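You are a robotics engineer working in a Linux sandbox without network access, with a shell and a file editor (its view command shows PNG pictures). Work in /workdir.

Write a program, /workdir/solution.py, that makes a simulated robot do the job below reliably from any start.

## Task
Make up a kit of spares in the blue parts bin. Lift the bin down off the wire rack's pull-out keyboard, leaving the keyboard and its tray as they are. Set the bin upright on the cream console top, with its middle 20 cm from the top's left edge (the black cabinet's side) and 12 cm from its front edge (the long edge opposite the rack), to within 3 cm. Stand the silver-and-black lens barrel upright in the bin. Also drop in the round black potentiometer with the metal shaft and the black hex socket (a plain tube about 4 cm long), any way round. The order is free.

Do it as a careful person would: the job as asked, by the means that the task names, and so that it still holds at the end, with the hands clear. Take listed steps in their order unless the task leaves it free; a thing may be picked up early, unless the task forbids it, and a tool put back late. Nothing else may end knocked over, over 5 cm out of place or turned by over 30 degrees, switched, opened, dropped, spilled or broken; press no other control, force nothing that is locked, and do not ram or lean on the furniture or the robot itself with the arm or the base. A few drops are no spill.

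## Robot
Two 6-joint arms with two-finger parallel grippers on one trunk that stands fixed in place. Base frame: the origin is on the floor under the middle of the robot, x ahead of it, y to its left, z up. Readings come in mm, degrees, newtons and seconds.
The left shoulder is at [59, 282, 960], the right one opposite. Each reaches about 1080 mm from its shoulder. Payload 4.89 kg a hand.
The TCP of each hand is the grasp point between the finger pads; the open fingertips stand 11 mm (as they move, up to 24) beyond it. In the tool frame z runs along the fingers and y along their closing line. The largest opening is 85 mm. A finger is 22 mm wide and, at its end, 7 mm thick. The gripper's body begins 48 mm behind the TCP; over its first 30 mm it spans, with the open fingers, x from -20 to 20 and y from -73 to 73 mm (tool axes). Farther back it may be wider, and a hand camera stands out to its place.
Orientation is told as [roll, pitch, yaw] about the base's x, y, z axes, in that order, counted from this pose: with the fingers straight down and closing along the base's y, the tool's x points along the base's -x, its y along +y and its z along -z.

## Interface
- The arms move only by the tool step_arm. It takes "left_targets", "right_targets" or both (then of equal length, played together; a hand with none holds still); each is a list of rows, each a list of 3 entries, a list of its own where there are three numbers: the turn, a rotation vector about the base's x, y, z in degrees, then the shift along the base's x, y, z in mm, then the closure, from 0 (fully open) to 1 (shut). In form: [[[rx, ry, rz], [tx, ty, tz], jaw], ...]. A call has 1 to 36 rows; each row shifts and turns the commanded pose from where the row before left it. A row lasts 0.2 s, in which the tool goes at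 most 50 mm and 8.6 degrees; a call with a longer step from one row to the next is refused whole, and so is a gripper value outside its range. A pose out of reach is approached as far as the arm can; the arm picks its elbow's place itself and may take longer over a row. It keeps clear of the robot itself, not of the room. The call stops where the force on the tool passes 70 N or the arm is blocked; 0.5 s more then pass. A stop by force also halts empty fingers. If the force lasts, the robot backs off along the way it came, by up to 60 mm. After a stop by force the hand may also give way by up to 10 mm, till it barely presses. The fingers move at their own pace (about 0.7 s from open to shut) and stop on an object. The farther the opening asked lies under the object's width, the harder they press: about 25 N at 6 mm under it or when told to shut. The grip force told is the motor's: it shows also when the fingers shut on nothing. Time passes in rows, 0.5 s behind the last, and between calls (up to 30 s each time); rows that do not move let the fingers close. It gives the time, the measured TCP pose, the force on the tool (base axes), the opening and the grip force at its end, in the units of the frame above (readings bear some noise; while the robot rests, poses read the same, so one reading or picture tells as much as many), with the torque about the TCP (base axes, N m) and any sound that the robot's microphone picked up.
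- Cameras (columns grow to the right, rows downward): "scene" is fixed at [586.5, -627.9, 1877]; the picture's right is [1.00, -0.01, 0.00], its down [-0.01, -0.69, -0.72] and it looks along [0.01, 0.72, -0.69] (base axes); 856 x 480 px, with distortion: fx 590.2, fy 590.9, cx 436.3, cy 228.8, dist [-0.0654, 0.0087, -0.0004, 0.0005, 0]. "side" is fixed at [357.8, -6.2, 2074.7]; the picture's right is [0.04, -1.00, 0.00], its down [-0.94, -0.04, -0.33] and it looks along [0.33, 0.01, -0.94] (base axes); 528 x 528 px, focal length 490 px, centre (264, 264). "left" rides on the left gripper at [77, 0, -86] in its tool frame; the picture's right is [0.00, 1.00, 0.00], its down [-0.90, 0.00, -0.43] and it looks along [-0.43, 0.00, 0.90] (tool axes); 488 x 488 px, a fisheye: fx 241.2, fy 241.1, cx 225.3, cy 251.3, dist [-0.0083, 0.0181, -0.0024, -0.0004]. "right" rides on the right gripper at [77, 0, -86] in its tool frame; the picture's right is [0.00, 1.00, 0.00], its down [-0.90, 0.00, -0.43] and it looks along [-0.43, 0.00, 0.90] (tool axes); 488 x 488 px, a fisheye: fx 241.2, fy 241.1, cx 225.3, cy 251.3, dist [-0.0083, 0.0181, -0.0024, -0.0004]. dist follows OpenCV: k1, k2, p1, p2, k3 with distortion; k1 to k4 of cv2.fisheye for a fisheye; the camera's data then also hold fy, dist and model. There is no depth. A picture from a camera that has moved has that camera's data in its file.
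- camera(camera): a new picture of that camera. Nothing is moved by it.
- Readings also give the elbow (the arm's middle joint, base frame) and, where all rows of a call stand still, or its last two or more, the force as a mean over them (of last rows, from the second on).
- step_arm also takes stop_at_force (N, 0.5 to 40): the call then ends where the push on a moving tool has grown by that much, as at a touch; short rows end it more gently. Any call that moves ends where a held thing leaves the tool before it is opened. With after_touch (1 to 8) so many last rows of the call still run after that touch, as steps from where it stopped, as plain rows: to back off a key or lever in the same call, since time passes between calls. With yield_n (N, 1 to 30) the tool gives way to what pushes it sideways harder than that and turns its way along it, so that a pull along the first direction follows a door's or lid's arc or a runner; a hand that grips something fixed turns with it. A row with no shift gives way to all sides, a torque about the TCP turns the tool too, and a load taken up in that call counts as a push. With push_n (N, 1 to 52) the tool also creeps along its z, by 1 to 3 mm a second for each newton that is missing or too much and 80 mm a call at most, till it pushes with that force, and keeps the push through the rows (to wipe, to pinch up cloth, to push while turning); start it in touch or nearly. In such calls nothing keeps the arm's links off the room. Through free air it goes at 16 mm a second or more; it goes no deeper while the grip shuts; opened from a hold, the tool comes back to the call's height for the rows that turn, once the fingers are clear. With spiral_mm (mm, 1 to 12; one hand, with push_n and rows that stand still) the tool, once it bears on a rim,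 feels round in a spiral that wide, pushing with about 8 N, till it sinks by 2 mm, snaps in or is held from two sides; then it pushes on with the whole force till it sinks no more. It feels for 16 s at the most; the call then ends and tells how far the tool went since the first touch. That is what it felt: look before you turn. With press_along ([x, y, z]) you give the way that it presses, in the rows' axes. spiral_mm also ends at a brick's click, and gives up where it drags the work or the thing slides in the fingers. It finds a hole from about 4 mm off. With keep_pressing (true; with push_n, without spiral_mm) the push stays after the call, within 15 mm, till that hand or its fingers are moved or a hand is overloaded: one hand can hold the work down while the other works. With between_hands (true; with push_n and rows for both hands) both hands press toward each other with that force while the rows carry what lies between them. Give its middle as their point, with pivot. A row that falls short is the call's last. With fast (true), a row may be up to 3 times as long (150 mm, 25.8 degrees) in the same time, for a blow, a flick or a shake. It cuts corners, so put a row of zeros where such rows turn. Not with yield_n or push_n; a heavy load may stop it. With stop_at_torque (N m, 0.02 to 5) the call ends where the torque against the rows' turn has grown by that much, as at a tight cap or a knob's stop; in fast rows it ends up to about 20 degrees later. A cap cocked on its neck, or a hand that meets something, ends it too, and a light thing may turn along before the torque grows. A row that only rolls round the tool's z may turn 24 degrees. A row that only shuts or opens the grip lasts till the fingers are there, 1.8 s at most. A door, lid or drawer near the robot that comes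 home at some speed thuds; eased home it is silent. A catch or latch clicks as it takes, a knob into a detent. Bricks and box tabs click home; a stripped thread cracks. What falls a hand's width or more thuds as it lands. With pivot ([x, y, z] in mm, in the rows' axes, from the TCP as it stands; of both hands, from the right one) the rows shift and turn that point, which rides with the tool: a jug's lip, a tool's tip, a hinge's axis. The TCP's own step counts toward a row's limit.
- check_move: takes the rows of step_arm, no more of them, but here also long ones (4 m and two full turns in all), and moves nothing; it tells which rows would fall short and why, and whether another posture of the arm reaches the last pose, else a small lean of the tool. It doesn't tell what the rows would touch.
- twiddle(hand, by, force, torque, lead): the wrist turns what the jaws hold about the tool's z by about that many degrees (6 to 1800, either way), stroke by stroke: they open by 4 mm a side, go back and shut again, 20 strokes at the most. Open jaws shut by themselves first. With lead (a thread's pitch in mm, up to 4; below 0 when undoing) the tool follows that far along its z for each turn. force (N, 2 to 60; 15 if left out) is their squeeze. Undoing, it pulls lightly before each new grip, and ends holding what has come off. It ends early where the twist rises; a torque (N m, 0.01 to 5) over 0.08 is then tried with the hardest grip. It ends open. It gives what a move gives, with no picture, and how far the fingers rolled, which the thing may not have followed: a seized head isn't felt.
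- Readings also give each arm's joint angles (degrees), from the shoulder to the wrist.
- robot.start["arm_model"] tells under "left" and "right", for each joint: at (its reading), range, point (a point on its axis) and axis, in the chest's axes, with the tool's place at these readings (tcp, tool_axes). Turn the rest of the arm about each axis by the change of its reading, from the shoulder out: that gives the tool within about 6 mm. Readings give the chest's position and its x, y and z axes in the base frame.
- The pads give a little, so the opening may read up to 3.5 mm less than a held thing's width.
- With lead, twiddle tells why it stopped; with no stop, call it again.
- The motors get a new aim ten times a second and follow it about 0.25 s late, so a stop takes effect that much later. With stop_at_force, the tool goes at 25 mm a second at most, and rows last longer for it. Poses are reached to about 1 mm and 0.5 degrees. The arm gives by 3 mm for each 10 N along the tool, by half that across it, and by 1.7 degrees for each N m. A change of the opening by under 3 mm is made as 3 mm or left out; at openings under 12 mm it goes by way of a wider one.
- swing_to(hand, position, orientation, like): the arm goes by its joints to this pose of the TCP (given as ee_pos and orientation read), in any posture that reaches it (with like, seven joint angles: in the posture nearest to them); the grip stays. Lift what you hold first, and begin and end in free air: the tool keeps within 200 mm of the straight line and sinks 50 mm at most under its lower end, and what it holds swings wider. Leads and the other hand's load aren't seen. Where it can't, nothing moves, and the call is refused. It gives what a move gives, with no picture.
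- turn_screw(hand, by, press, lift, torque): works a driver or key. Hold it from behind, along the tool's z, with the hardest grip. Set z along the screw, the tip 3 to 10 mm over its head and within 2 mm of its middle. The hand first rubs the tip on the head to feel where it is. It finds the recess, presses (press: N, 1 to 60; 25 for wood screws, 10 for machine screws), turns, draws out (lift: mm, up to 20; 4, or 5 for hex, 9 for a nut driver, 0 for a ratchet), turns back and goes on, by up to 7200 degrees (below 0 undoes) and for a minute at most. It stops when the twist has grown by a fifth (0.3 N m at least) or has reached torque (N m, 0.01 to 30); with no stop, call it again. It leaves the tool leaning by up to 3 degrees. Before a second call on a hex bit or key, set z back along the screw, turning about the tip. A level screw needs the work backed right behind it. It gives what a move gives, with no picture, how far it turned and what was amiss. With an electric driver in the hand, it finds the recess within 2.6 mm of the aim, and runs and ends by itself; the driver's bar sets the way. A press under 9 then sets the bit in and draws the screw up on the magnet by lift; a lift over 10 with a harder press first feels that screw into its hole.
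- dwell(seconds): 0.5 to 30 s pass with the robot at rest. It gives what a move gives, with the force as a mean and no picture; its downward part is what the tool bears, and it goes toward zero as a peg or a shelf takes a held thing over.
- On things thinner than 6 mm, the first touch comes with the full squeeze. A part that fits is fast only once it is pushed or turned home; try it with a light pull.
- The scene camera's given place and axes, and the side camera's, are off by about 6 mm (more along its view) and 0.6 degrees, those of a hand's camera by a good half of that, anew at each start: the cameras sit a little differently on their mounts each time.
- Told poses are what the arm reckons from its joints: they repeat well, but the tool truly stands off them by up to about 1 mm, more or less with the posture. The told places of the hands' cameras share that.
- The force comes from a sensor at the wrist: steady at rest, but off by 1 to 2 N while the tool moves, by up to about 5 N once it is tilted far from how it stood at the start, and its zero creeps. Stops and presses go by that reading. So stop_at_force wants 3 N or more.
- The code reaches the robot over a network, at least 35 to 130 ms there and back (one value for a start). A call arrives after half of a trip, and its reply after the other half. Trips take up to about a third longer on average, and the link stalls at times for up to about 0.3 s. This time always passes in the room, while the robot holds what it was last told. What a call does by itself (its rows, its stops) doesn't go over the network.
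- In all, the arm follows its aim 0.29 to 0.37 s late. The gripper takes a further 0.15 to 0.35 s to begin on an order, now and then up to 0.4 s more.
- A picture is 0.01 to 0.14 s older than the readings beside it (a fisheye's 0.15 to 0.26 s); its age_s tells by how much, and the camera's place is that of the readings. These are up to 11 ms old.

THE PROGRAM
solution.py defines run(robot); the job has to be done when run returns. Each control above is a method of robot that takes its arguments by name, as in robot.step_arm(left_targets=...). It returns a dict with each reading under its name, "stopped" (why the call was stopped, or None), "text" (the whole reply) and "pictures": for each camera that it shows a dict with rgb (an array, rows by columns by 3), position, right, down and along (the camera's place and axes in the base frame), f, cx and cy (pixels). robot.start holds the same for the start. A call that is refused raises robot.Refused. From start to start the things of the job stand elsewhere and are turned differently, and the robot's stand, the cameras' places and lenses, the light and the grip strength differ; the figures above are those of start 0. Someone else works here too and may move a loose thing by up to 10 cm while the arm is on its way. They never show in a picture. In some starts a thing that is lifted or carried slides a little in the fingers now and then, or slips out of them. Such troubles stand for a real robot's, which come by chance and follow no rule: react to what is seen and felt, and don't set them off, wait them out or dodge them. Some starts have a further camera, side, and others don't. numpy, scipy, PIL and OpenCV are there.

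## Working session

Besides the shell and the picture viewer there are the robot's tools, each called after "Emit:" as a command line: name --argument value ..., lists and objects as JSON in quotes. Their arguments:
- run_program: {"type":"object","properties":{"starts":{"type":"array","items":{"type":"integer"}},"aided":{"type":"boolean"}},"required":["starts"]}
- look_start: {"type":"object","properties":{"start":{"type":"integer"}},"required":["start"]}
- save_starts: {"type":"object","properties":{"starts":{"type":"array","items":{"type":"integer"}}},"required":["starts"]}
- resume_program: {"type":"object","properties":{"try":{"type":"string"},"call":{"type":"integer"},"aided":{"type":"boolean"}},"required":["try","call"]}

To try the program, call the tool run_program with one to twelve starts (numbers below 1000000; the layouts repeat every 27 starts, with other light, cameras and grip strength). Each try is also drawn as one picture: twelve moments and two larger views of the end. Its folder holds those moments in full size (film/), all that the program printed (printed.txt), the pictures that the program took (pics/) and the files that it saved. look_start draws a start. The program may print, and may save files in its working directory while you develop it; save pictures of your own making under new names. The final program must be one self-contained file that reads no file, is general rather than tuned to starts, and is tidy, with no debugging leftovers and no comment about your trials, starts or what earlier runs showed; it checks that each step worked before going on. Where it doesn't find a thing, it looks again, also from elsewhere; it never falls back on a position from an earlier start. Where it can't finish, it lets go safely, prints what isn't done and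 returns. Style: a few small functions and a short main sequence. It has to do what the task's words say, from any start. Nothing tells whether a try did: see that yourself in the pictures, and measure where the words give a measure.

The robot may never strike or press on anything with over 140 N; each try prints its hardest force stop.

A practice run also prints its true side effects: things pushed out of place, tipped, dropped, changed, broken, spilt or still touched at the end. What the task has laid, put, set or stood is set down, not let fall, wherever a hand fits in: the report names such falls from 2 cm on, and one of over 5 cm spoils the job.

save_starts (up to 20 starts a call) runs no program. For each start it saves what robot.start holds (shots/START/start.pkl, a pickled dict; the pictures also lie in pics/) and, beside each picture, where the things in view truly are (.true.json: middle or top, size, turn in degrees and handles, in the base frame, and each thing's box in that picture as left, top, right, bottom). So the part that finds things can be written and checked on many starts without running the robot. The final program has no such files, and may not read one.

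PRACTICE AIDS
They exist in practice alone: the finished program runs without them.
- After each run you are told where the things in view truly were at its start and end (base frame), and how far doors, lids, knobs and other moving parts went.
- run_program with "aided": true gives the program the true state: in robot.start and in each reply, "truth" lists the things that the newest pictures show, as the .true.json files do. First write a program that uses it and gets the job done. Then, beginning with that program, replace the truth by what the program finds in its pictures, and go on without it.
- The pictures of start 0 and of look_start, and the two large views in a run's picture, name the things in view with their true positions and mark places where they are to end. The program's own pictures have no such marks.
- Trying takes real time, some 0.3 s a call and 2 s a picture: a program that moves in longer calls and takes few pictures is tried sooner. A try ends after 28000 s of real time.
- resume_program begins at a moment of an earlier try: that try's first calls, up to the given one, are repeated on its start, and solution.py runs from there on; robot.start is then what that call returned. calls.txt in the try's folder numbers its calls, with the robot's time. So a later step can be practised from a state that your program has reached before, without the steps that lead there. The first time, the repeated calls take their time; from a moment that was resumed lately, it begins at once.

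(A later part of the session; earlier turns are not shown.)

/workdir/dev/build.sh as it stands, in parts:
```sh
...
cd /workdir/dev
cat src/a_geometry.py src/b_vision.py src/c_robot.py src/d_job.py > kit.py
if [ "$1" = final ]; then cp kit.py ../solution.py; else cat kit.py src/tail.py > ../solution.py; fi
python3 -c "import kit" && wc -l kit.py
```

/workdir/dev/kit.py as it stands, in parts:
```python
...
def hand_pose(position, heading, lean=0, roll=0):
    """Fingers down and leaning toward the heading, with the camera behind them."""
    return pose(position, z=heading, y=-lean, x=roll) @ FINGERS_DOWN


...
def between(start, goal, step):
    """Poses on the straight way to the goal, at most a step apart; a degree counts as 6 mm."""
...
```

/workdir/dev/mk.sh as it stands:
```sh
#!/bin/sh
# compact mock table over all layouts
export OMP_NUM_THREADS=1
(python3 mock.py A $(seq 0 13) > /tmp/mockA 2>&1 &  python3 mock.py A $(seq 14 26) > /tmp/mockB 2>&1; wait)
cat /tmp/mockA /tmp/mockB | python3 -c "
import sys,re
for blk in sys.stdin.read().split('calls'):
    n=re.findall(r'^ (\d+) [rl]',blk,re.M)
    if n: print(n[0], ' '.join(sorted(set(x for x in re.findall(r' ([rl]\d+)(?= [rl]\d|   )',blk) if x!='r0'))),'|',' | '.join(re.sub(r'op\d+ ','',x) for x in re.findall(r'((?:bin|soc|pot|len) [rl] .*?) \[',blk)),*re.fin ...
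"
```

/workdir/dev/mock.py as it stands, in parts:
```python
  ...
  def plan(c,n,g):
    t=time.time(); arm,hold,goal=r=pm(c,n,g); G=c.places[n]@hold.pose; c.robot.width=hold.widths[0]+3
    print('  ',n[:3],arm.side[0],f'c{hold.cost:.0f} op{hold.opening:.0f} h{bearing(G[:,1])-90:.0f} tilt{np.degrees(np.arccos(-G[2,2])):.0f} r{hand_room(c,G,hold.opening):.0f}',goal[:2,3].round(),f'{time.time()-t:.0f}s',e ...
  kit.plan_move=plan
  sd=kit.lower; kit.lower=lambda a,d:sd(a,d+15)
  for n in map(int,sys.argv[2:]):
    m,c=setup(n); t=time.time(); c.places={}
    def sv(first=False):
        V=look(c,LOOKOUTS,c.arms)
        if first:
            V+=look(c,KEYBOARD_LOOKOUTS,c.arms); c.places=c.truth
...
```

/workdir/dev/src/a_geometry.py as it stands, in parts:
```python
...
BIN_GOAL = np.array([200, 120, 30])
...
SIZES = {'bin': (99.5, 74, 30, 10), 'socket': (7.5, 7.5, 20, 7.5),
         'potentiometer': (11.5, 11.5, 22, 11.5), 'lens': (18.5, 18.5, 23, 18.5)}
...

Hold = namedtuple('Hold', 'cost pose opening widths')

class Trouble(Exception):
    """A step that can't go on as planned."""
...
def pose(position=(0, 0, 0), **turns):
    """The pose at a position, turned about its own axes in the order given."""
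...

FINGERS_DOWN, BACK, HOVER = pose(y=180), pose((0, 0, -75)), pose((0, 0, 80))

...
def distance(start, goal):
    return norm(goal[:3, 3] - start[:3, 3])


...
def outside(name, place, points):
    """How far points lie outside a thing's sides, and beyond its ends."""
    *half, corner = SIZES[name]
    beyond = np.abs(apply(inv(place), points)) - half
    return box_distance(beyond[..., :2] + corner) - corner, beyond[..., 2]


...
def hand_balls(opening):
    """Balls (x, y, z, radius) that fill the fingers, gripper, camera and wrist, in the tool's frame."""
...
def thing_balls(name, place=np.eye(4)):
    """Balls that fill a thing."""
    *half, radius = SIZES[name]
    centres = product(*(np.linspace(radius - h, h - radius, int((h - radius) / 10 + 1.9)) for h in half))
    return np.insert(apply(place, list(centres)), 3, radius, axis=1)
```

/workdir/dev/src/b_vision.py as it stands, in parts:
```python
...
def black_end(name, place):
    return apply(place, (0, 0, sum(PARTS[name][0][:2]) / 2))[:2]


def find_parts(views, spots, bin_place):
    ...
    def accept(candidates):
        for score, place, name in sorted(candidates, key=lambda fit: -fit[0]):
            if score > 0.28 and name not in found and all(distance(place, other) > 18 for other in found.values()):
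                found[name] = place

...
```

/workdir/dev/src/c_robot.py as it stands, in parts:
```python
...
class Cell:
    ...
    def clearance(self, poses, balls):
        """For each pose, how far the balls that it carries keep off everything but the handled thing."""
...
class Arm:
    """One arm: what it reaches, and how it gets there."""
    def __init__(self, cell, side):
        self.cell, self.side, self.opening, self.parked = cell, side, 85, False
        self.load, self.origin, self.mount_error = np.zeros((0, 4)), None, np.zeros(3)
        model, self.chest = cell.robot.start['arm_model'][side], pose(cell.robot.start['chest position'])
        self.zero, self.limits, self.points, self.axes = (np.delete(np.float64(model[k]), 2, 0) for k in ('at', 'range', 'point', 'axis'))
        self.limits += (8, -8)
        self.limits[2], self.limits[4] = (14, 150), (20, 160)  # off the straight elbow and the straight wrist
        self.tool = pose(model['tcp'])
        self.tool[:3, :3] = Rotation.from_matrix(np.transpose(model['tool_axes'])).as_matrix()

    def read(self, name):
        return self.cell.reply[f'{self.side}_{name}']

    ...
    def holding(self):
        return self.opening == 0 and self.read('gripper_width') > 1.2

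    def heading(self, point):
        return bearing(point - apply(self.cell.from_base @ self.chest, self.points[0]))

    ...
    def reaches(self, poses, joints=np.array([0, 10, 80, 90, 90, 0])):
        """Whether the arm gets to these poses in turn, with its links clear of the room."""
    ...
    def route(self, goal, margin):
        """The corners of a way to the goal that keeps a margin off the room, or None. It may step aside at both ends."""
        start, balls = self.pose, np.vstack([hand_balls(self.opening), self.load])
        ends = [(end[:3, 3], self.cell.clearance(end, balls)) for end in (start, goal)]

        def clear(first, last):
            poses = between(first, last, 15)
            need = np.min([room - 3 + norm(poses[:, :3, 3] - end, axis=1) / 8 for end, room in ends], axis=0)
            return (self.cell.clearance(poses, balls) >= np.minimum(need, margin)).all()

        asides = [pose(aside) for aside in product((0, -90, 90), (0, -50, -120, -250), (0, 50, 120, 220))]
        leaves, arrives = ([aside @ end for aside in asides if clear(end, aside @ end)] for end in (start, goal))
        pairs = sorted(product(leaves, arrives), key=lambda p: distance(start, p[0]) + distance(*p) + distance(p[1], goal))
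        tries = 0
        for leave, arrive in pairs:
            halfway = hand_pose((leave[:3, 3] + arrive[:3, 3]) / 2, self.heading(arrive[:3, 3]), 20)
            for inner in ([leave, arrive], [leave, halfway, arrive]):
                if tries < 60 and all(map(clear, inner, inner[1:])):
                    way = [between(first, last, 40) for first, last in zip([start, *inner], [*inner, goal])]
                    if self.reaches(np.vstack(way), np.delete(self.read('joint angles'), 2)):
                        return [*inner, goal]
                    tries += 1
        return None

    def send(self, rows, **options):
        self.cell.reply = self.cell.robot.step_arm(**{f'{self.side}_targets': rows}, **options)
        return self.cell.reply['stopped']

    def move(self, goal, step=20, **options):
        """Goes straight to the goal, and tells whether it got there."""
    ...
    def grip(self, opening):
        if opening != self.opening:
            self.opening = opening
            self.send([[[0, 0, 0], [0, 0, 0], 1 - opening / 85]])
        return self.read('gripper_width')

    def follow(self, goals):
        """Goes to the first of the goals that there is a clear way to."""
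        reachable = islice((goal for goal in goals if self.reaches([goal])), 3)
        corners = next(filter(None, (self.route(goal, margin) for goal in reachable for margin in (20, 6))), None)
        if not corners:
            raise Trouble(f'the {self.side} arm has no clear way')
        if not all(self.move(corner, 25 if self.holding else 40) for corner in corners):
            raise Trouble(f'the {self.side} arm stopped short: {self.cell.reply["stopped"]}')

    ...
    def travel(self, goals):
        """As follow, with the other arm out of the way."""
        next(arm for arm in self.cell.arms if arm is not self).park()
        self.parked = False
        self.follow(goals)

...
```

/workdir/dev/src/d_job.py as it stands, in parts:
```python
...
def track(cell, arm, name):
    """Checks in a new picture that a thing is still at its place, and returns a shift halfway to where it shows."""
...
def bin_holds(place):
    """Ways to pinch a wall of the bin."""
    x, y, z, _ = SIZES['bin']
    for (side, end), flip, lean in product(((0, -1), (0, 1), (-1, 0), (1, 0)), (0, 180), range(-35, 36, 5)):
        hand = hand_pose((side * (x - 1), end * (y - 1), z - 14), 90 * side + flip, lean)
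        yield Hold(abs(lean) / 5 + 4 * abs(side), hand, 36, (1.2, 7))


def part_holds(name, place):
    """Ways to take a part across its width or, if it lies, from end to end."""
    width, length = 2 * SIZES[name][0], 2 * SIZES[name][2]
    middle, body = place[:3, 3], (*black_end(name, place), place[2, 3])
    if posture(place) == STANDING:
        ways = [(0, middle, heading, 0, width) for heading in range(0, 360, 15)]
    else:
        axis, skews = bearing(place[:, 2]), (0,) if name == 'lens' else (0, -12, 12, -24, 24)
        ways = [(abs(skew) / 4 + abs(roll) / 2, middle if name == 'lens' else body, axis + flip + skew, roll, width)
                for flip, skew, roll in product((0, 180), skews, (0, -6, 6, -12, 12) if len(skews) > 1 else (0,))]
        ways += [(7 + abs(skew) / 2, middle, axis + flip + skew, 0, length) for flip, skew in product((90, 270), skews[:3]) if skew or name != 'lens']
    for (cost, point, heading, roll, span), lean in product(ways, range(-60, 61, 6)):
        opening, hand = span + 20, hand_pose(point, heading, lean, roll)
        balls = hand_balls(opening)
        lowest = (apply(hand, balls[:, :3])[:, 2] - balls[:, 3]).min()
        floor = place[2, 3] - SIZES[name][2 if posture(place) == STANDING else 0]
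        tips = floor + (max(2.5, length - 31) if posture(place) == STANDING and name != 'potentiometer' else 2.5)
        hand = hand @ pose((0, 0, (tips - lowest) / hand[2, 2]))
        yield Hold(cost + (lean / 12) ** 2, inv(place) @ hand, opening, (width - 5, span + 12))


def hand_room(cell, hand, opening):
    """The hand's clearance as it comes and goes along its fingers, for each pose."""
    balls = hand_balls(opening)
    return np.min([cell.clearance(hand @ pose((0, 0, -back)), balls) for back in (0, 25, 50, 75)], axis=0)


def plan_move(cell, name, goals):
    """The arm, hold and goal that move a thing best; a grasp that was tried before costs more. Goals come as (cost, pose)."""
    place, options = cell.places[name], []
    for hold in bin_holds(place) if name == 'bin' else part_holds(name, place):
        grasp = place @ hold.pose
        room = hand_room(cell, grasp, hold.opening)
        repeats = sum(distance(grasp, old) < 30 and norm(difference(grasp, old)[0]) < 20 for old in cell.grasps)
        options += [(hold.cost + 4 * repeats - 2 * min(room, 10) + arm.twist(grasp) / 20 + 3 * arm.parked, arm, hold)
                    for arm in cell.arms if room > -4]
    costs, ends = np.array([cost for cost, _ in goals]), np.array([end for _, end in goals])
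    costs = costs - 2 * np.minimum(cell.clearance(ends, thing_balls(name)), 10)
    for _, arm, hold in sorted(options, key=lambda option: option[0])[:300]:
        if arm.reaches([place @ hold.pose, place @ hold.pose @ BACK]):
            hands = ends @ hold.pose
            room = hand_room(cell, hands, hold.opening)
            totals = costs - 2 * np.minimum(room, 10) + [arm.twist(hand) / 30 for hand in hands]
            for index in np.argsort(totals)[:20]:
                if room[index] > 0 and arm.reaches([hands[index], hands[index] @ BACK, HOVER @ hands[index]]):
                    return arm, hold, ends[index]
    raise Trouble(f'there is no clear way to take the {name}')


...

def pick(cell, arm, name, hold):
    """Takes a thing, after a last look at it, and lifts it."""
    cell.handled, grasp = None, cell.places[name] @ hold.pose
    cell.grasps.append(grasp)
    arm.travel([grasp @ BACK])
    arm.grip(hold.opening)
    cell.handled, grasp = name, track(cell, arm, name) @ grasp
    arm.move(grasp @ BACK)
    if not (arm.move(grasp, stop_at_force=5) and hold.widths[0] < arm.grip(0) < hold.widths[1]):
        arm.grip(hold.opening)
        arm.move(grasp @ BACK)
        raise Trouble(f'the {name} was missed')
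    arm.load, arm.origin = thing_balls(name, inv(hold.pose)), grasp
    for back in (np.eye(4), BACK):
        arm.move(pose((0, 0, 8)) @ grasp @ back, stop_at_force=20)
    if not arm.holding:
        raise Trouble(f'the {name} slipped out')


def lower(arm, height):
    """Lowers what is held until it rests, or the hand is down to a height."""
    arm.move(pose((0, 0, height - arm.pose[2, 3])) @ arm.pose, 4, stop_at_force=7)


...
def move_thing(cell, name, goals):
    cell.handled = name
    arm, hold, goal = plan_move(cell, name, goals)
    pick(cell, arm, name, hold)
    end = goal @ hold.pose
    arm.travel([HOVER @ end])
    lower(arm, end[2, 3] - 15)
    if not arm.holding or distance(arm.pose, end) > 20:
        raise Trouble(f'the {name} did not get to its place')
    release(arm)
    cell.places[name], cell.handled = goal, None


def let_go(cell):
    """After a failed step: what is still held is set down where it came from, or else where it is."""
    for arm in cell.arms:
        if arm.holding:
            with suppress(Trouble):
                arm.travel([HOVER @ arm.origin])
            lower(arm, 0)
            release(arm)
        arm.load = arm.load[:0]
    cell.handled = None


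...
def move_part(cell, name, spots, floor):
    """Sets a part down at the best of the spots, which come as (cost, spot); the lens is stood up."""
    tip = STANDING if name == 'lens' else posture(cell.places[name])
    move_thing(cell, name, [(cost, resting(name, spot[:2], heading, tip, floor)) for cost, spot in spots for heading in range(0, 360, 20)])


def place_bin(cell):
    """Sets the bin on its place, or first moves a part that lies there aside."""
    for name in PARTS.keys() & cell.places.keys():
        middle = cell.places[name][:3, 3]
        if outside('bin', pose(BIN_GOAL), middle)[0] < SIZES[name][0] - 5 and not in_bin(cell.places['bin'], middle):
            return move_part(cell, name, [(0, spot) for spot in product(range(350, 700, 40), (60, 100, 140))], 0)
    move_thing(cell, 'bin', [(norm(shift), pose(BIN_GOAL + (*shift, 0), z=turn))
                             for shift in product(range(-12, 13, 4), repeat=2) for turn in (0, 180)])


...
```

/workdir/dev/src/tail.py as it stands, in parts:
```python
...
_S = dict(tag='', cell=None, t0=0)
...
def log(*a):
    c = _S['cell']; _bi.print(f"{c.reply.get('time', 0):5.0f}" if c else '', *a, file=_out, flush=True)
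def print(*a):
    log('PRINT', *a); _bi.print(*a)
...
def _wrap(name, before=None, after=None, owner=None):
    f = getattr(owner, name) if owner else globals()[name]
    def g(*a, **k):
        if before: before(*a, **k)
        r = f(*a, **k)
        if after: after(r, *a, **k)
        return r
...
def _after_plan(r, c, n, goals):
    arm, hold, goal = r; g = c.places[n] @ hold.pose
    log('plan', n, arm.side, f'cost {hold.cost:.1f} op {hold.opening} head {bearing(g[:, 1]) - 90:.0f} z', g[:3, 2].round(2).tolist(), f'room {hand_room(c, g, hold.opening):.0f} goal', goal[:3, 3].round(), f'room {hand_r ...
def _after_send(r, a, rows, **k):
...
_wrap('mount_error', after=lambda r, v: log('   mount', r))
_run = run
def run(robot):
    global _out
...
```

```bash
cd /workdir/runs; cut -c1-230 010_start55/out.txt; grep -h -E "mount|console err" 010*/out.txt | paste - - - | cut -c1-150
```

```text
    0 top score 3.04
    8    mount [ 0.7  1.2 -4.4]
    8 top fit 0.7 [-3.7 -1.1]
   17    mount [ 4.7  1.8 -8.1]
   17 top fit 0.68 [-5.3  2.3]
   17 console err [ 0.  -0.3] 0.07 yaw -45.0
   41 survey 1 bin [399. 366. 347.] e1 soc [538. 235.   8.]L e1 pot [575. 271.  12.]L e2 len [190. 231.  23.]S e2 ring:0.47 soc90:0.45 pot90:0.41 cpu 9
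   41 plan bin right cost 11.0 op 36 head -270 z [0.0, 0.65, -0.76] room 12 goal [200. 120.  30.] room 34 cpu 9
   49    track bin [ 0.3 -0.7 -0. ] err [ 0.  -1.8  0.6]
   56    shut w 2.7 at [300. 364. 363.] F [0.6, 0.6, -0.7]
   71    lowered to 14.9 w 2.7
   94 survey 2 bin [200. 120.  29.] e1 soc [538. 235.   8.]L e1 pot [575. 271.  12.]L e2 len [190. 231.  23.]S e2 ring:0.46 soc90:0.46 pot90:0.39 cpu 17
   94 plan socket right cost 7.0 op 35.0 head -248 z [0.01, 0.23, -0.97] room 10 goal [240. 150.  12.] room 16 cpu 18
  104    score 0.59
  104    track socket [0.1 0.1 0. ] err [0.2 0.8 0.5]
  110    shut w 14.8 at [539. 230.  31.] F [-0.3, 0.2, 2.9]
  124    lowered to 2.8 w 14.1
  146 survey 3 bin [200. 120.  29.] e1 soc [239. 151.  12.]L e2 pot [575. 271.  12.]L e2 len [190. 231.  23.]S e2 ring:0.46 soc90:0.61 pot90:0.38 cpu 25
  146 plan potentiometer right cost 10.0 op 43.0 head -211 z [-0.27, 0.36, -0.89] room 11 goal [200. 120.  16.] room 12 cpu 26
  156    score 0.5
  156    track potentiometer [0.3 0.5 0. ] err [2.5 1.1 0.5]
  161    shut w 23.6 at [591. 260.  31.] F [0.8, -0.5, -0.4]
  176    lowered to 0.7 w 22.8
  198 survey 4 bin [200. 120.  29.] e1 soc [238. 151.  12.]L e2 pot [202. 124.  16.]L e2 len [190. 230.  23.]S e1 ring:0.47 soc90:0.58 pot90:0.53 cpu 33
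  198 plan lens right cost 1.0 op 57.0 head 90 z [0.0, 0.21, -0.98] room 6 goal [160. 120.  27.] room 10 cpu 33
  210    score 0.43
  210    track lens [1. 0. 0.] err [0.9 1.4 0. ]
  216    shut w 36.9 at [191. 227.  35.] F [0.3, 0.1, 0.5]
  220    stop right [190. 216. 101.] w 23.6 F [0.3, 0.2, -0.3] stopped in row 4 (right hand): the held thing left the tool; the commanded pose is now the measured one 
  230    lowered to -10.3 w 0.0
  230 PRINT Looking again: the lens did not get to its place.
  248 survey 5 bin [200. 120.  29.] e1 soc [238. 151.  12.]L e1 pot [203. 124.  16.]L e2 len [193. 219.  23.]S e2 ring:0.35 soc90:0.57 pot90:0.5 cpu 40
  248 plan lens left cost 4.0 op 57.0 head 0 z [0.41, 0.0, -0.91] room 1 goal [160. 120.  27.] room 16 cpu 40
  264    score 0.47
  264    track lens [ 0.  -1.5  0. ] err [0.  0.2 0. ]
  274    shut w 39.9 at [187. 218.  36.] F [0.8, -0.7, 0.1]
  286    lowered to -4.4 w 39.9
  297    TRUTH moved socket [203.1  57.5  11. ] by 99
  297    TRUTH moved potentiometer [83.6 26.9 16. ] by 152
  297    TRUTH moved bin [164.9  27.8  30. ] by 98
  311 survey 6 bin [165.  27.  31.] e1 soc [204.  59.  12.]L e2 pot [81. 28. 16.]L e3 len [159. 123.  23.]S e1 ring:0.48 soc90:0.62 pot90:0.55 cpu 48
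  311 plan lens right cost 1.0 op 57.0 head 90 z [-0.0, -0.21, -0.98] room 6 goal [470.  60.  23.] room 11 cpu 48
  323    score 0.32
  323    track lens [1. 0. 0.] err [0.1 1.2 0. ]
  329    shut w 36.5 at [161. 126.  36.] F [-0.1, -0.1, 0.3]
  337    stop right [442.  71. 117.] w 0.0 F [0.0, 0.3, -0.5] stopped in row 12 (right hand): the held thing left the tool; the commanded pose is now the measured one 
  337 PRINT Looking again: the right arm stopped short: stopped in row 12 (right hand): the held thing left the tool; the commanded pose is now the measured one.
  340    stop right [192. 115. 226.] w 0.0 F [0.2, 0.3, -0.4] None ['heard: thud, thud']
  342    TRUTH moved lens [  28.6  -60.8 -901. ] by 951
  384 survey 7 bin [165.  27.  30.] e1 soc [204.  58.  12.]L e2 pot [82. 26. 16.]L e1 len [71. 12. 22.]L e927 ring:0.23 soc90:0.65 pot90:0.55 len90:0.43 cpu 75
  384 plan bin left cost 0.0 op 36 head -2 z [-0.0, -0.03, -1.0] room 42 goal [204. 124.  30.] room 4 cpu 75
  411    track bin [-1.2 -1.   0.2] err [-1.3 -1.6  0.5]
  416    shut w 3.0 at [161. -46.  49.] F [-1.0, -0.2, 1.0]
  428    lowered to 9.0 w 2.7
  439    TRUTH moved socket [243.3 155.8  11. ] by 106
  439    TRUTH moved potentiometer [127.3 121.8  16. ] by 105
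  477 survey 8 bin [207. 126.  29.] e1 soc [245. 158.  12.]L e2 pot [126. 122.  16.]L e2 len [114. 110.  22.]L e943 ring:0.24 soc90:0.6 pot90:0.55 len90:0.35 cpu 102
  477 plan lens right cost 25.0 op 57.0 head 0 z [0.87, 0.0, -0.5] room 19 goal [167. 126.  27.] room 11 cpu 102
  499    score -0.0
  499 PRINT Looking again: the lens is not where it was.
  544 survey 9 bin [207. 126.  29.] e1 soc [245. 157.  12.]L e2 pot [126. 122.  16.]L e2 len [114. 110.  22.]L e943 ring:0.24 soc90:0.62 pot90:0.55 len90:0.35 cpu 124
  544 plan lens right cost 25.0 op 57.0 head -0 z [0.87, -0.01, -0.5] room 18 goal [167. 126.  27.] room 11 cpu 124
  565    score -0.0
  565 PRINT Looking again: the lens is not where it was.
  609 survey 10 bin [206. 126.  29.] e1 soc [244. 157.  12.]L e2 pot [126. 122.  16.]L e2 len [114. 110.  22.]L e943 ring:0.24 soc90:0.62 pot90:0.54 len90:0.34 cpu 147
  609 plan lens right cost 25.0 op 57.0 head 2 z [0.87, 0.04, -0.5] room 17 goal [166. 126.  27.] room 11 cpu 147
  628 PRINT Looking again: the right arm stopped short: None.
  647 survey 11 bin [207. 126.  29.] e2 soc [245. 157.  12.]L e2 pot [126. 122.  16.]L e1 len [116. 109.  22.]L e943 ring:0.22 soc90:0.58 pot90:0.54 len90:0.31 cpu 155
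  647 plan lens right cost 25.0 op 57.0 head 5 z [0.86, 0.07, -0.5] room 14 goal [167. 126.  27.] room 11 cpu 155
  659 PRINT Looking again: the right arm stopped short: None.
  678 survey 12 bin [207. 126.  29.] e1 soc [245. 157.  12.]L e2 pot [126. 123.  16.]L e2 len [115. 109.  22.]L e943 ring:0.23 soc90:0.59 pot90:0.45 len90:0.29 cpu 163
  690 PRINT Not seen in place: the lens.
    7    mount [ 4.9  2.  -5.9]	   15    mount [ 3.3  3.2 -0.5]	   15 console err [1.1 1.3] -0.49 yaw -45.0
    8    mount [ 2.7  0.  -5.1]	   16    mount [-5.8 -3.   5.4]	   16 console err [-0.4  0.2] 0.0 yaw -45.0
    8    mount [ 0.7  1.2 -4.4]	   17    mount [ 4.7  1.8 -8.1]	   17 console err [ 0.  -0.3] 0.07 yaw -45.0
    8    mount [1.4 0.5 4.3]	   15    mount [ 1.1 -0.   3.2]	   15 console err [1.1 1.5] -0.14 yaw -45.0
    8    mount [-2.   3.1 -0.7]	   16    mount [ 0.9  3.6 -0.1]	   16 console err [ 1.8 -1.9] 0.66 yaw -45.0
    8    mount [ 3.3  1.7 -3.6]	   16    mount [1.9 0.2 1. ]	   16 console err [ 1.6 -1.1] 0.12 yaw -90.0
```

View /workdir/runs/010_start55/film.png

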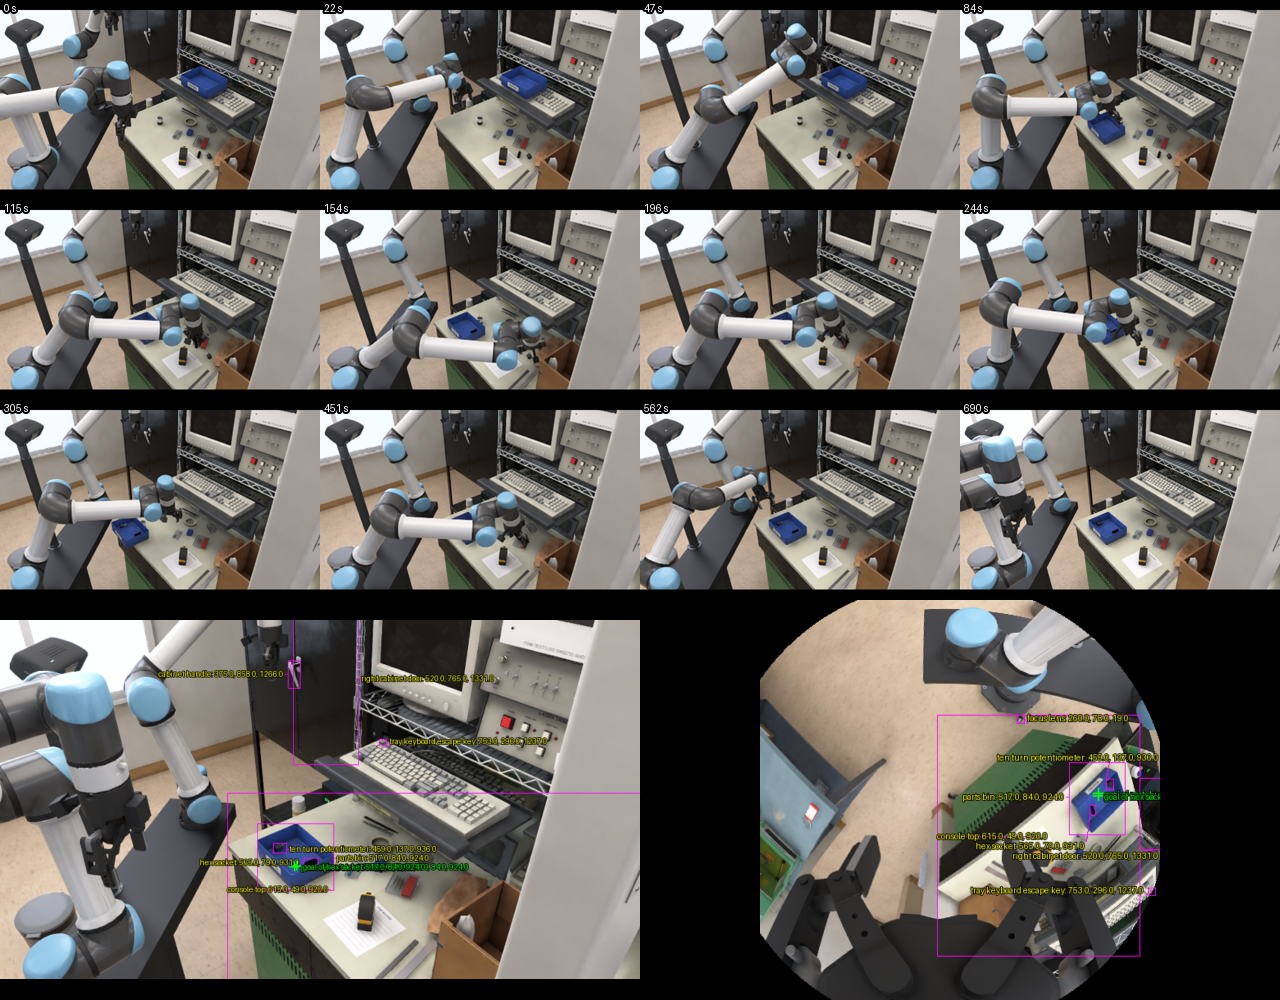

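```bash
cd /workdir/runs; for d in 010*; do echo $d $(grep -A4 "plan bin" $d/out.txt | grep -E "plan bin|lowered" | head -2 | sed -e 's/room.*goal.*//' | cut -c7-) '|' $(grep lowered $d/out.txt | awk '{printf "%s/%s ", $4,$6}'); done; grep -h -B3 -A1 "left the tool" 007*/out.txt 008*/out.txt | cut -c1-150; grep -h "stop left\|stop right" 008*/out.txt | grep "w [23]\.[0-9]" | cut -c1-80; grep -h "lowering from.* w [23]\.[0-9]$" 008*/out.txt
```

```text
010_start53 plan bin left cost 4.0 op 36 head -0 z [0.35, 0.08, -0.94] lowered to 0.4 w 2.8 | 0.4/2.8 0.2/13.6 1.1/23.1 0.1/36.4
010_start54 plan bin left cost 6.0 op 36 head -0 z [0.51, 0.06, -0.86] lowered to 5.4 w 2.8 | 5.4/2.8 1.1/14.8 0.4/23.2 0.4/36.5
010_start55 plan bin right cost 11.0 op 36 head -270 z [0.0, 0.65, -0.76] lowered to 14.9 w 2.7 | 14.9/2.7 2.8/14.1 0.7/22.8 -10.3/0.0 -4.4/39.9 9.0/2.7
010_start56 plan bin right cost 10.0 op 36 head 90 z [0.01, 0.57, -0.82] lowered to -0.5 w 2.8 | -0.5/2.8 -0.1/16.1 -0.4/22.9 0.4/36.3
010_start57 plan bin right cost 10.0 op 36 head 90 z [0.0, 0.57, -0.82] lowered to 1.6 w 2.7 | 1.6/2.7 0.4/15.9 -0.1/22.8 -0.1/36.9
010_start58 plan bin right cost 4.0 op 36 head -270 z [0.0, 0.09, -1.0] lowered to 3.6 w 2.8 | 3.6/2.8 0.7/13.9 -0.5/22.9 0.5/36.3
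   79 survey 2 bin [198. 123.  30.] e7 soc [544. 231.   8.]L e6 pot [579. 266.  12.]L e7 len [234. 230.  23.]S e7 cpu 12
   79 plan socket right cost 7.0 op 37.0 head -248 z [0.01, 0.23, -0.97] room 11 goal [237. 154.  12.] room 14 cpu 13
   88    track socket [ 0.4 -0.6  0. ] err [ 0.3 -6.5  0.5]
   96    stop right [543. 221.  54.] w 0.0 F [-0.8, -0.3, -0.2] stopped in row 2 (right hand): the held thing left the tool; the commanded pose is now
   96 PRINT Looking again: the socket slipped out.
--
  193    score 0.42
  193    track potentiometer [-3.9  5.   0. ] err [-2.8 -1.4  0.5]
  200    shut w 22.8 at [586. 260.  31.] F [-1.5, -0.5, -1.6]
  202    stop right [594. 252.  58.] w 0.0 F [-2.0, 0.4, -1.1] stopped in row 2 (right hand): the held thing left the tool; the commanded pose is now 
  202 PRINT Looking again: the potentiometer slipped out.
--
  349    score 0.41
  349    track potentiometer [-4.8  4.3  0. ] err [-2.8 -0.  -0.5]
  356    shut w 22.8 at [595. 258.  30.] F [-1.8, -0.2, -1.2]
  360    stop right [613. 239.  92.] w 0.0 F [-2.1, 0.7, -1.6] stopped in row 4 (right hand): the held thing left the tool; the commanded pose is now 
  360 PRINT Looking again: the potentiometer slipped out.
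  104    stop left [201.  47.  49.] w 2.9 F [0.2, 0.2, -0.5]  
   59    stop right [102. 120.  49.] w 2.8 F [-1.1, 0.2, 0.7]  
  122    stop left [201.  46.  48.] w 2.7 F [1.3, -0.9, 1.3]  
  736    stop left [201.  47.  48.] w 2.7 F [-0.5, 1.4, 3.3]  
  112    stop right [102. 120.  41.] w 2.9 F [-0.2, 1.4, 2.2]  
   97    stop right [102. 120.  50.] w 2.8 F [0.1, 0.2, -0.3]  
  100    stop right [102. 121.  49.] w 2.9 F [-0.9, 1.1, -1.7]  
   78    stop left [200.  46.  46.] w 2.8 F [0.5, -0.3, 0.1]  
   67    stop left [200.  47.  44.] w 2.8 F [-0.3, -0.4, 0.1]  
   60    stop right [101. 121.  45.] w 2.8 F [-0.8, 0.0, -0.5]  
   70    stop left [200.  47.  46.] w 2.8 F [0.0, -0.6, 0.1]  
  103    stop left [200.  47.  51.] w 3.0 F [0.5, -0.4, 0.2]  
  101    lowering from [200.  47.  76.] w 2.9
   57    lowering from [102. 120.  76.] w 3.1
  120    lowering from [200.  47.  76.] w 2.7
  734    lowering from [200.  47.  76.] w 2.7
  109    lowering from [102. 120.  77.] w 3.2
   95    lowering from [101. 120.  75.] w 2.8
   97    lowering from [102. 120.  76.] w 2.9
   75    lowering from [200.  47.  75.] w 2.8
   64    lowering from [200.  47.  76.] w 2.8
   58    lowering from [101. 120.  76.] w 3.1
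   67    lowering from [200.  47.  77.] w 2.8
  100    lowering from [200.  47.  77.] w 3.0
```

```bash
cd /workdir/dev; python3 - <<'E'
s=open('src/b_vision.py').read()
s=s.replace("""            if score > 0.28 and name not in found and all(distance(place, other) > 18 for other in found.values()):""",
"""            if score > 0.28 and name not in found and all(norm(black_end(name, place) - black_end(*other)) > 16 for other in found.items()):""")
open('src/b_vision.py','w').write(s)

s=open('src/a_geometry.py').read()
s=s.replace("Hold = namedtuple('Hold', 'cost pose opening widths')","Hold = namedtuple('Hold', 'cost pose opening least most')  # the hand's pose on a thing, and the widths it may close to")
s=s.replace("pose((0, 0, 80))","pose((0, 0, 78))")
open('src/a_geometry.py','w').write(s)

s=open('src/c_robot.py').read()
s=s.replace("self.load, self.origin, self.mount_error = np.zeros((0, 4)), None, np.zeros(3)","self.load, self.hold, self.mount_error = np.zeros((0, 4)), None, np.zeros(3)")
s=s.replace("return self.opening == 0 and self.read('gripper_width') > 1.2","return self.opening == 0 and self.read('gripper_width') > self.hold.least")
s=s.replace("""        asides = [pose(aside) for aside in product((0, -90, 90), (0, -50, -120, -250), (0, 50, 120, 220))]
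        leaves, arrives = ([aside @ end for aside in asides if clear(end, aside @ end)] for end in (start, goal))
        pairs = sorted(product(leaves, arrives), key=lambda p: distance(start, p[0]) + distance(*p) + distance(p[1], goal))
""","""        def effort(corners):
            places = np.array([start, *corners, goal])[:, :3, 3]
            return norm(np.diff(places, axis=0), axis=1).sum() + self.holding * places[:, 2].sum()

        asides = [pose(aside) for aside in product((0, -90, 90, 170), (0, -50, -120, -250, 60), (0, 50, 120, 220))]
        leaves, arrives = ([step for step in (end @ BACK, *(aside @ end for aside in asides)) if clear(end, step)] for end in (start, goal))
        pairs = sorted(product(leaves, arrives), key=effort)
""")
s=s.replace('"""The corners of a way to the goal that keeps a margin off the room, or None. It may step aside at both ends."""','"""The corners of a short way that keeps a margin off the room, or None. A load is kept low."""')
s=s.replace("self.move(corner, 25 if self.holding else 40)","self.move(corner, 16 if self.holding else 40)")
s=s.replace("for margin in (20, 6)","for margin in (16, 6)")
open('src/c_robot.py','w').write(s)

s=open('src/d_job.py').read()
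s=s.replace("hand, 36, (1.2, 7))","hand, 36, 1.2, 7)").replace("opening, (width - 5, span + 12))","opening, width - 5, span + 2)")
a=s.index('def hand_room'); b=s.index('def plan_move')
s=s[:a]+'''def hand_room(cell, hand, hold):
    """The hand's clearance as it comes, closes and goes along its fingers, for each pose."""
    stages = [(hand, hold.most)] + [(hand @ pose((0, 0, -back)), hold.opening) for back in (0, 25, 50, 75)]
    return np.min([cell.clearance(poses, hand_balls(opening)) for poses, opening in stages], axis=0)


'''+s[b:]
s=s.replace("hand_room(cell, grasp, hold.opening)","hand_room(cell, grasp, hold)").replace("hand_room(cell, hands, hold.opening)","hand_room(cell, hands, hold)")
a=s.index('def pick('); b=s.index('def lower(')
s=s[:a]+'''def pick(cell, arm, name, hold):
    """Takes a thing, after a last look at it, and lifts it clear."""
    cell.handled, grasp = None, cell.places[name] @ hold.pose
    cell.grasps.append(grasp)
    arm.travel([grasp @ BACK])
    arm.grip(hold.opening)
    cell.handled, arm.hold, grasp = name, hold, track(cell, arm, name) @ grasp
    arm.move(grasp @ BACK)
    if not (arm.move(grasp, stop_at_force=5) and hold.least < arm.grip(0) < hold.most):
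        arm.grip(hold.opening)
        arm.move(grasp @ BACK)
        raise Trouble(f'the {name} was missed')
    arm.load = thing_balls(name, inv(hold.pose))
    for back in (0, 75 if name == 'bin' else 20):
        if not (arm.move(pose((0, 0, 8)) @ grasp @ pose((0, 0, -back)), stop_at_force=20) and arm.holding):
            raise Trouble(f'the {name} did not come up')


'''+s[b:]
s=s.replace("""    arm.travel([HOVER @ end])
    lower(arm, end[2, 3] - 15)
    if not arm.holding or distance(arm.pose, end) > 20:""","""    arm.travel([HOVER @ end])
    if arm.holding:
        lower(arm, end[2, 3] - 15)
    if not arm.holding or distance(arm.pose, end) > 30:""")
s=s.replace("arm.travel([HOVER @ arm.origin])","arm.travel(pose((0, 0, height)) @ cell.grasps[-1] for height in (25, 80))")
s=s.replace("""            return move_part(cell, name, [(0, spot) for spot in product(range(350, 700, 40), (60, 100, 140))], 0)""","""            spots = product(range(40, 600, 40), range(80, 300, 40))
            return move_part(cell, name, [(norm(spot - middle[:2]) / 20, spot) for spot in spots if beside_goal((*spot, 0)) > 50], 0)""")
s=s.replace("if outside('bin', pose(BIN_GOAL), middle)[0] < SIZES[name][0] - 5 and","if beside_goal(middle) < SIZES[name][0] - 5 and")
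s=s.replace('''def place_bin(cell):''','''def beside_goal(point):
    return outside('bin', pose(BIN_GOAL), point)[0]


def place_bin(cell):''')
open('src/d_job.py','w').write(s)

s=open('src/tail.py').read()
s=s.replace("hand_room(c, g, hold.opening)","hand_room(c, g, hold)").replace("hand_room(c, goal @ hold.pose, hold.opening)","hand_room(c, goal @ hold.pose, hold)")
s=s.replace("_run = run\n","""def _after_route(r, a, goal, margin):
    if r and a.holding: log('   way', margin, *(c[:3, 3].round().astype(int).tolist() for c in [a.pose, *r]))
_wrap('route', after=_after_route, owner=Arm)
_CHAOS = 0
_send = Arm.send
def _chaos_send(a, rows, **k):
    n = a.cell.handled
    if _CHAOS and a.holding and len(a.load) and not k and n != 'bin' and len(rows) > 1 and _S.setdefault('drops', Counter())[n] < _CHAOS:
        rng = _S.setdefault('rng', np.random.default_rng(int(abs(sum(a.cell.robot.start['right_ee_pos']) * 10 + a.cell.robot.start['pictures']['scene']['position'][0] * 100))))
        if rng.random() < 0.75:
            _S['drops'][n] += 1; i = rng.integers(len(rows)); rows = [list(r) for r in rows[:i + 1]]
            if n == 'lens' and _S['drops'][n] == 1: rows += [[(inv(a.cell.from_base)[:3, :3] @ a.pose[:3, 1] * (8 if a.pose[2, 0] > 0 else -8)).tolist(), [0, 0, 1], 1]] * 5
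            rows += [[[0, 0, 0], rows[0][1], 1 - (a.read('gripper_width') + 15) / 85]] * 2
            _send(a, rows); log('   CHAOS drop', n, a.pose[:3, 3].round()); _send(a, [[[0, 0, 0], [0, 0, 0], 1]]); _S['last'] = n
            return 'chaos'
    return _send(a, rows, **k)
Arm.send = _chaos_send
_run = run
""")
open('src/tail.py','w').write(s)
s=open('mock.py').read().replace("hold.widths[0]+3","hold.least+3").replace("hand_room(c,G,hold.opening)","hand_room(c,G,hold)")
s=s.replace("  kit.plan_move=plan","""  kit.plan_move=plan
  rt=Arm.route
  def route(a,g,m):
    r=rt(a,g,m)
    if r and a.holding and 'W' in sys.argv[1]: print(' way',m,*(c[:3,3].round().astype(int).tolist() for c in [a.pose,*r]),end='')
    return r
  Arm.route=route""")
open('mock.py','w').write(s)
E
./build.sh; export OMP_NUM_THREADS=1; python3 mock.py W 0 1 8 3| cut -c1-260
```

```text
920 kit.py

 0 l0    
 0 r0 r0 r0 r0 r0 r0 r0 r0 r32 r76   bin l c6 op36 h0 tilt30 r6 [200. 120.] 1s way 16 [363, 289, 429] [273, 39, 429] [200, 47, 124] [200, 47, 124]
 0 r0 r0 r0 r0 r0 r0 r0   soc r c7 op35 h-248 tilt13 r10 [240. 150.] 1s way 16 [537, 224, 57] [537, 224, 57] [238, 145, 161] [238, 145, 111]
 0 r0 r0 r0 r0 r0 r0 r0   pot r c11 op43 h-221 tilt22 r9 [200. 120.] 1s way 16 [586, 251, 57] [586, 251, 57] [367, 164, 113] [197, 104, 113]
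 0 r0 r0 r0 r0 r0 r0 r0   len r c0 op57 h0 tilt0 r15 [160. 120.] 1s way 16 [334, 119, 63] [334, 119, 63] [332, 120, 90] [330, 120, 117] [160, 120, 117]
 calls 85 simtime 180 cpu 15

 1 l0    
 1 r0 r0 r0 r0 r0 r0 r0 r0 r32 r32   bin l c9 op36 h90 tilt29 r11 [200. 120.] 0s way 16 [301, 330, 435] [211, 210, 435] [156, 140, 280] [102, 70, 124] [102, 120, 124]
 1 r0 r0 r0 r0 r0 r0 r0   soc r c7 op35 h-248 tilt13 r10 [240. 150.] 1s way 16 [537, 224, 57] [537, 224, 57] [238, 145, 161] [238, 145, 111]
 1 r0 r0 r0 r0 r0 r0 r0   pot r c11 op43 h-221 tilt22 r9 [200. 120.] 1s way 16 [586, 251, 57] [586, 251, 57] [367, 164, 113] [197, 104, 113]
 1 r0 r0 r0 r0 r0 r0 r0   len r c1 op57 h90 tilt12 r6 [160. 120.] 1s way 6 [190, 222, 64] [100, 222, 64] [73, 180, 168] [163, 120, 118]
 calls 88 simtime 185 cpu 17

 8 l0    
 8 r0 r0 r0 r0 r0 r0 r0 r76 l0   bin l c8 op36 h90 tilt24 r11 [200. 120.] 0s way 16 [301, 336, 438] [301, 216, 438] [246, 143, 281] [192, 70, 124] [102, 120, 124]
 8 r0 r0 r0 r0 r0 r0 r0   soc r c7 op35 h-248 tilt13 r10 [240. 150.] 1s way 16 [537, 224, 57] [537, 224, 57] [238, 145, 161] [238, 145, 111]
 8 r0 r0 r0 r0 r0 r0 r0   pot r c11 op43 h-221 tilt22 r9 [200. 120.] 1s way 16 [586, 251, 57] [586, 251, 57] [373, 164, 113] [203, 104, 113]
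 8 r0 r0 r0 r0 r0 r0 r0   len r c0 op57 h60 tilt6 r11 [140. 120.] 1s way 16 [364, 122, 63] [364, 122, 63] [309, 120, 118] [139, 120, 118]
 calls 85 simtime 184 cpu 15

 3 l0    
 3 r0 r0 r0 r0 r0 r0 r0 r0 r0 r0   bin r c10 op36 h90 tilt34 r12 [200. 120.] 0s way 16 [302, 324, 432] [212, 74, 432] [102, 120, 124] [102, 120, 124]
 3 r0 r0 r0 r0 r0 r0 r0   soc r c7 op35 h-248 tilt13 r10 [240. 150.] 1s way 16 [537, 224, 57] [537, 224, 57] [238, 145, 161] [238, 145, 111]
 3 r0 r0 r0 r0 r0 r0 r0   pot r c11 op43 h-221 tilt22 r9 [200. 120.] 1s way 16 [586, 251, 57] [586, 251, 57] [367, 164, 113] [197, 104, 113]
 3 r0 r0 r0 r0 r0 r0 r0   len r c6 op57 h90 tilt30 r22 [160. 120.] 1s way 16 [234, 265, 62] [234, 215, 112] [152, 119, 118] [152, 119, 118]
 calls 84 simtime 164 cpu 15
```

```bash
cd /workdir/dev; python3 - <<'E'
s=open('src/c_robot.py').read()
a=s.index('        def effort('); b=s.index('    def send(')
s=s[:a]+'''        def effort(option):
            leave, arrive, detour = option
            length = distance(start, leave) + distance(leave, arrive) + distance(arrive, goal)
            return length + 200 * detour + self.holding * (leave[2, 3] + arrive[2, 3])

        def options():
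            asides = [pose(aside) for aside in product((0, -90, 90, 170), (0, -50, -120, -250, 60), (0, 50, 120, 220))]
            steps = ([step for step in (end @ BACK, *(aside @ end for aside in asides)) if clear(end, step)] for end in (start, goal))
            for leave, arrive, detour in sorted(product(*steps, (False, True)), key=effort):
                untwisted = hand_pose((leave[:3, 3] + arrive[:3, 3]) / 2, self.heading(arrive[:3, 3]), 20)
                inner = [leave, untwisted, arrive] if detour else [leave, arrive]
                if all(map(clear, inner, inner[1:])):
                    yield [*inner, goal]

        for corners in islice(options(), 100):
            way = [between(first, last, 40) for first, last in zip([start, *corners], corners)]
            if self.reaches(np.vstack(way), np.delete(self.read('joint angles'), 2)):
                return corners
        return None

'''+s[b:]
open('src/c_robot.py','w').write(s)
s=open('build.sh').read().replace('cat kit.py src/tail.py > ../solution.py','cat kit.py src/tail.py | sed "s/^_CHAOS = 0/_CHAOS = ${1:-0}/" > ../solution.py'); open('build.sh','w').write(s)
E
./build.sh 1; grep -n "^_CHAOS" ../solution.py; export OMP_NUM_THREADS=1; python3 mock.py W 1 | grep way| cut -c1-260; time ./mk.sh | cut -c1-150 | grep -v "soc r c7 h-248 tilt13 r10 | pot r c11 h-221 tilt22 r9 | len r c[0-6] h[-0-9]* tilt[0-9]* r[0-9]*$"
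```

```text
922 kit.py
998:_CHAOS = 1
 1 r0 r0 r0 r0 r0 r0 r0 r0 r32 r32   bin l c9 op36 h90 tilt29 r11 [200. 120.] 0s way 16 [301, 330, 435] [211, 80, 435] [102, 120, 124] [102, 120, 124]
 1 r0 r0 r0 r0 r0 r0 r0   soc r c7 op35 h-248 tilt13 r10 [240. 150.] 1s way 16 [537, 224, 57] [537, 224, 57] [238, 145, 161] [238, 145, 111]
 1 r0 r0 r0 r0 r0 r0 r0   pot r c11 op43 h-221 tilt22 r9 [200. 120.] 2s way 16 [586, 251, 57] [586, 251, 57] [367, 164, 113] [197, 104, 113]
 1 r0 r0 r0 r0 r0 r0 r0   len r c1 op57 h90 tilt12 r6 [160. 120.] 1s way 6 [190, 222, 64] [100, 222, 64] [73, 180, 168] [163, 120, 118]
real	3m58.415s
user	7m40.667s
sys	0m1.006s
```

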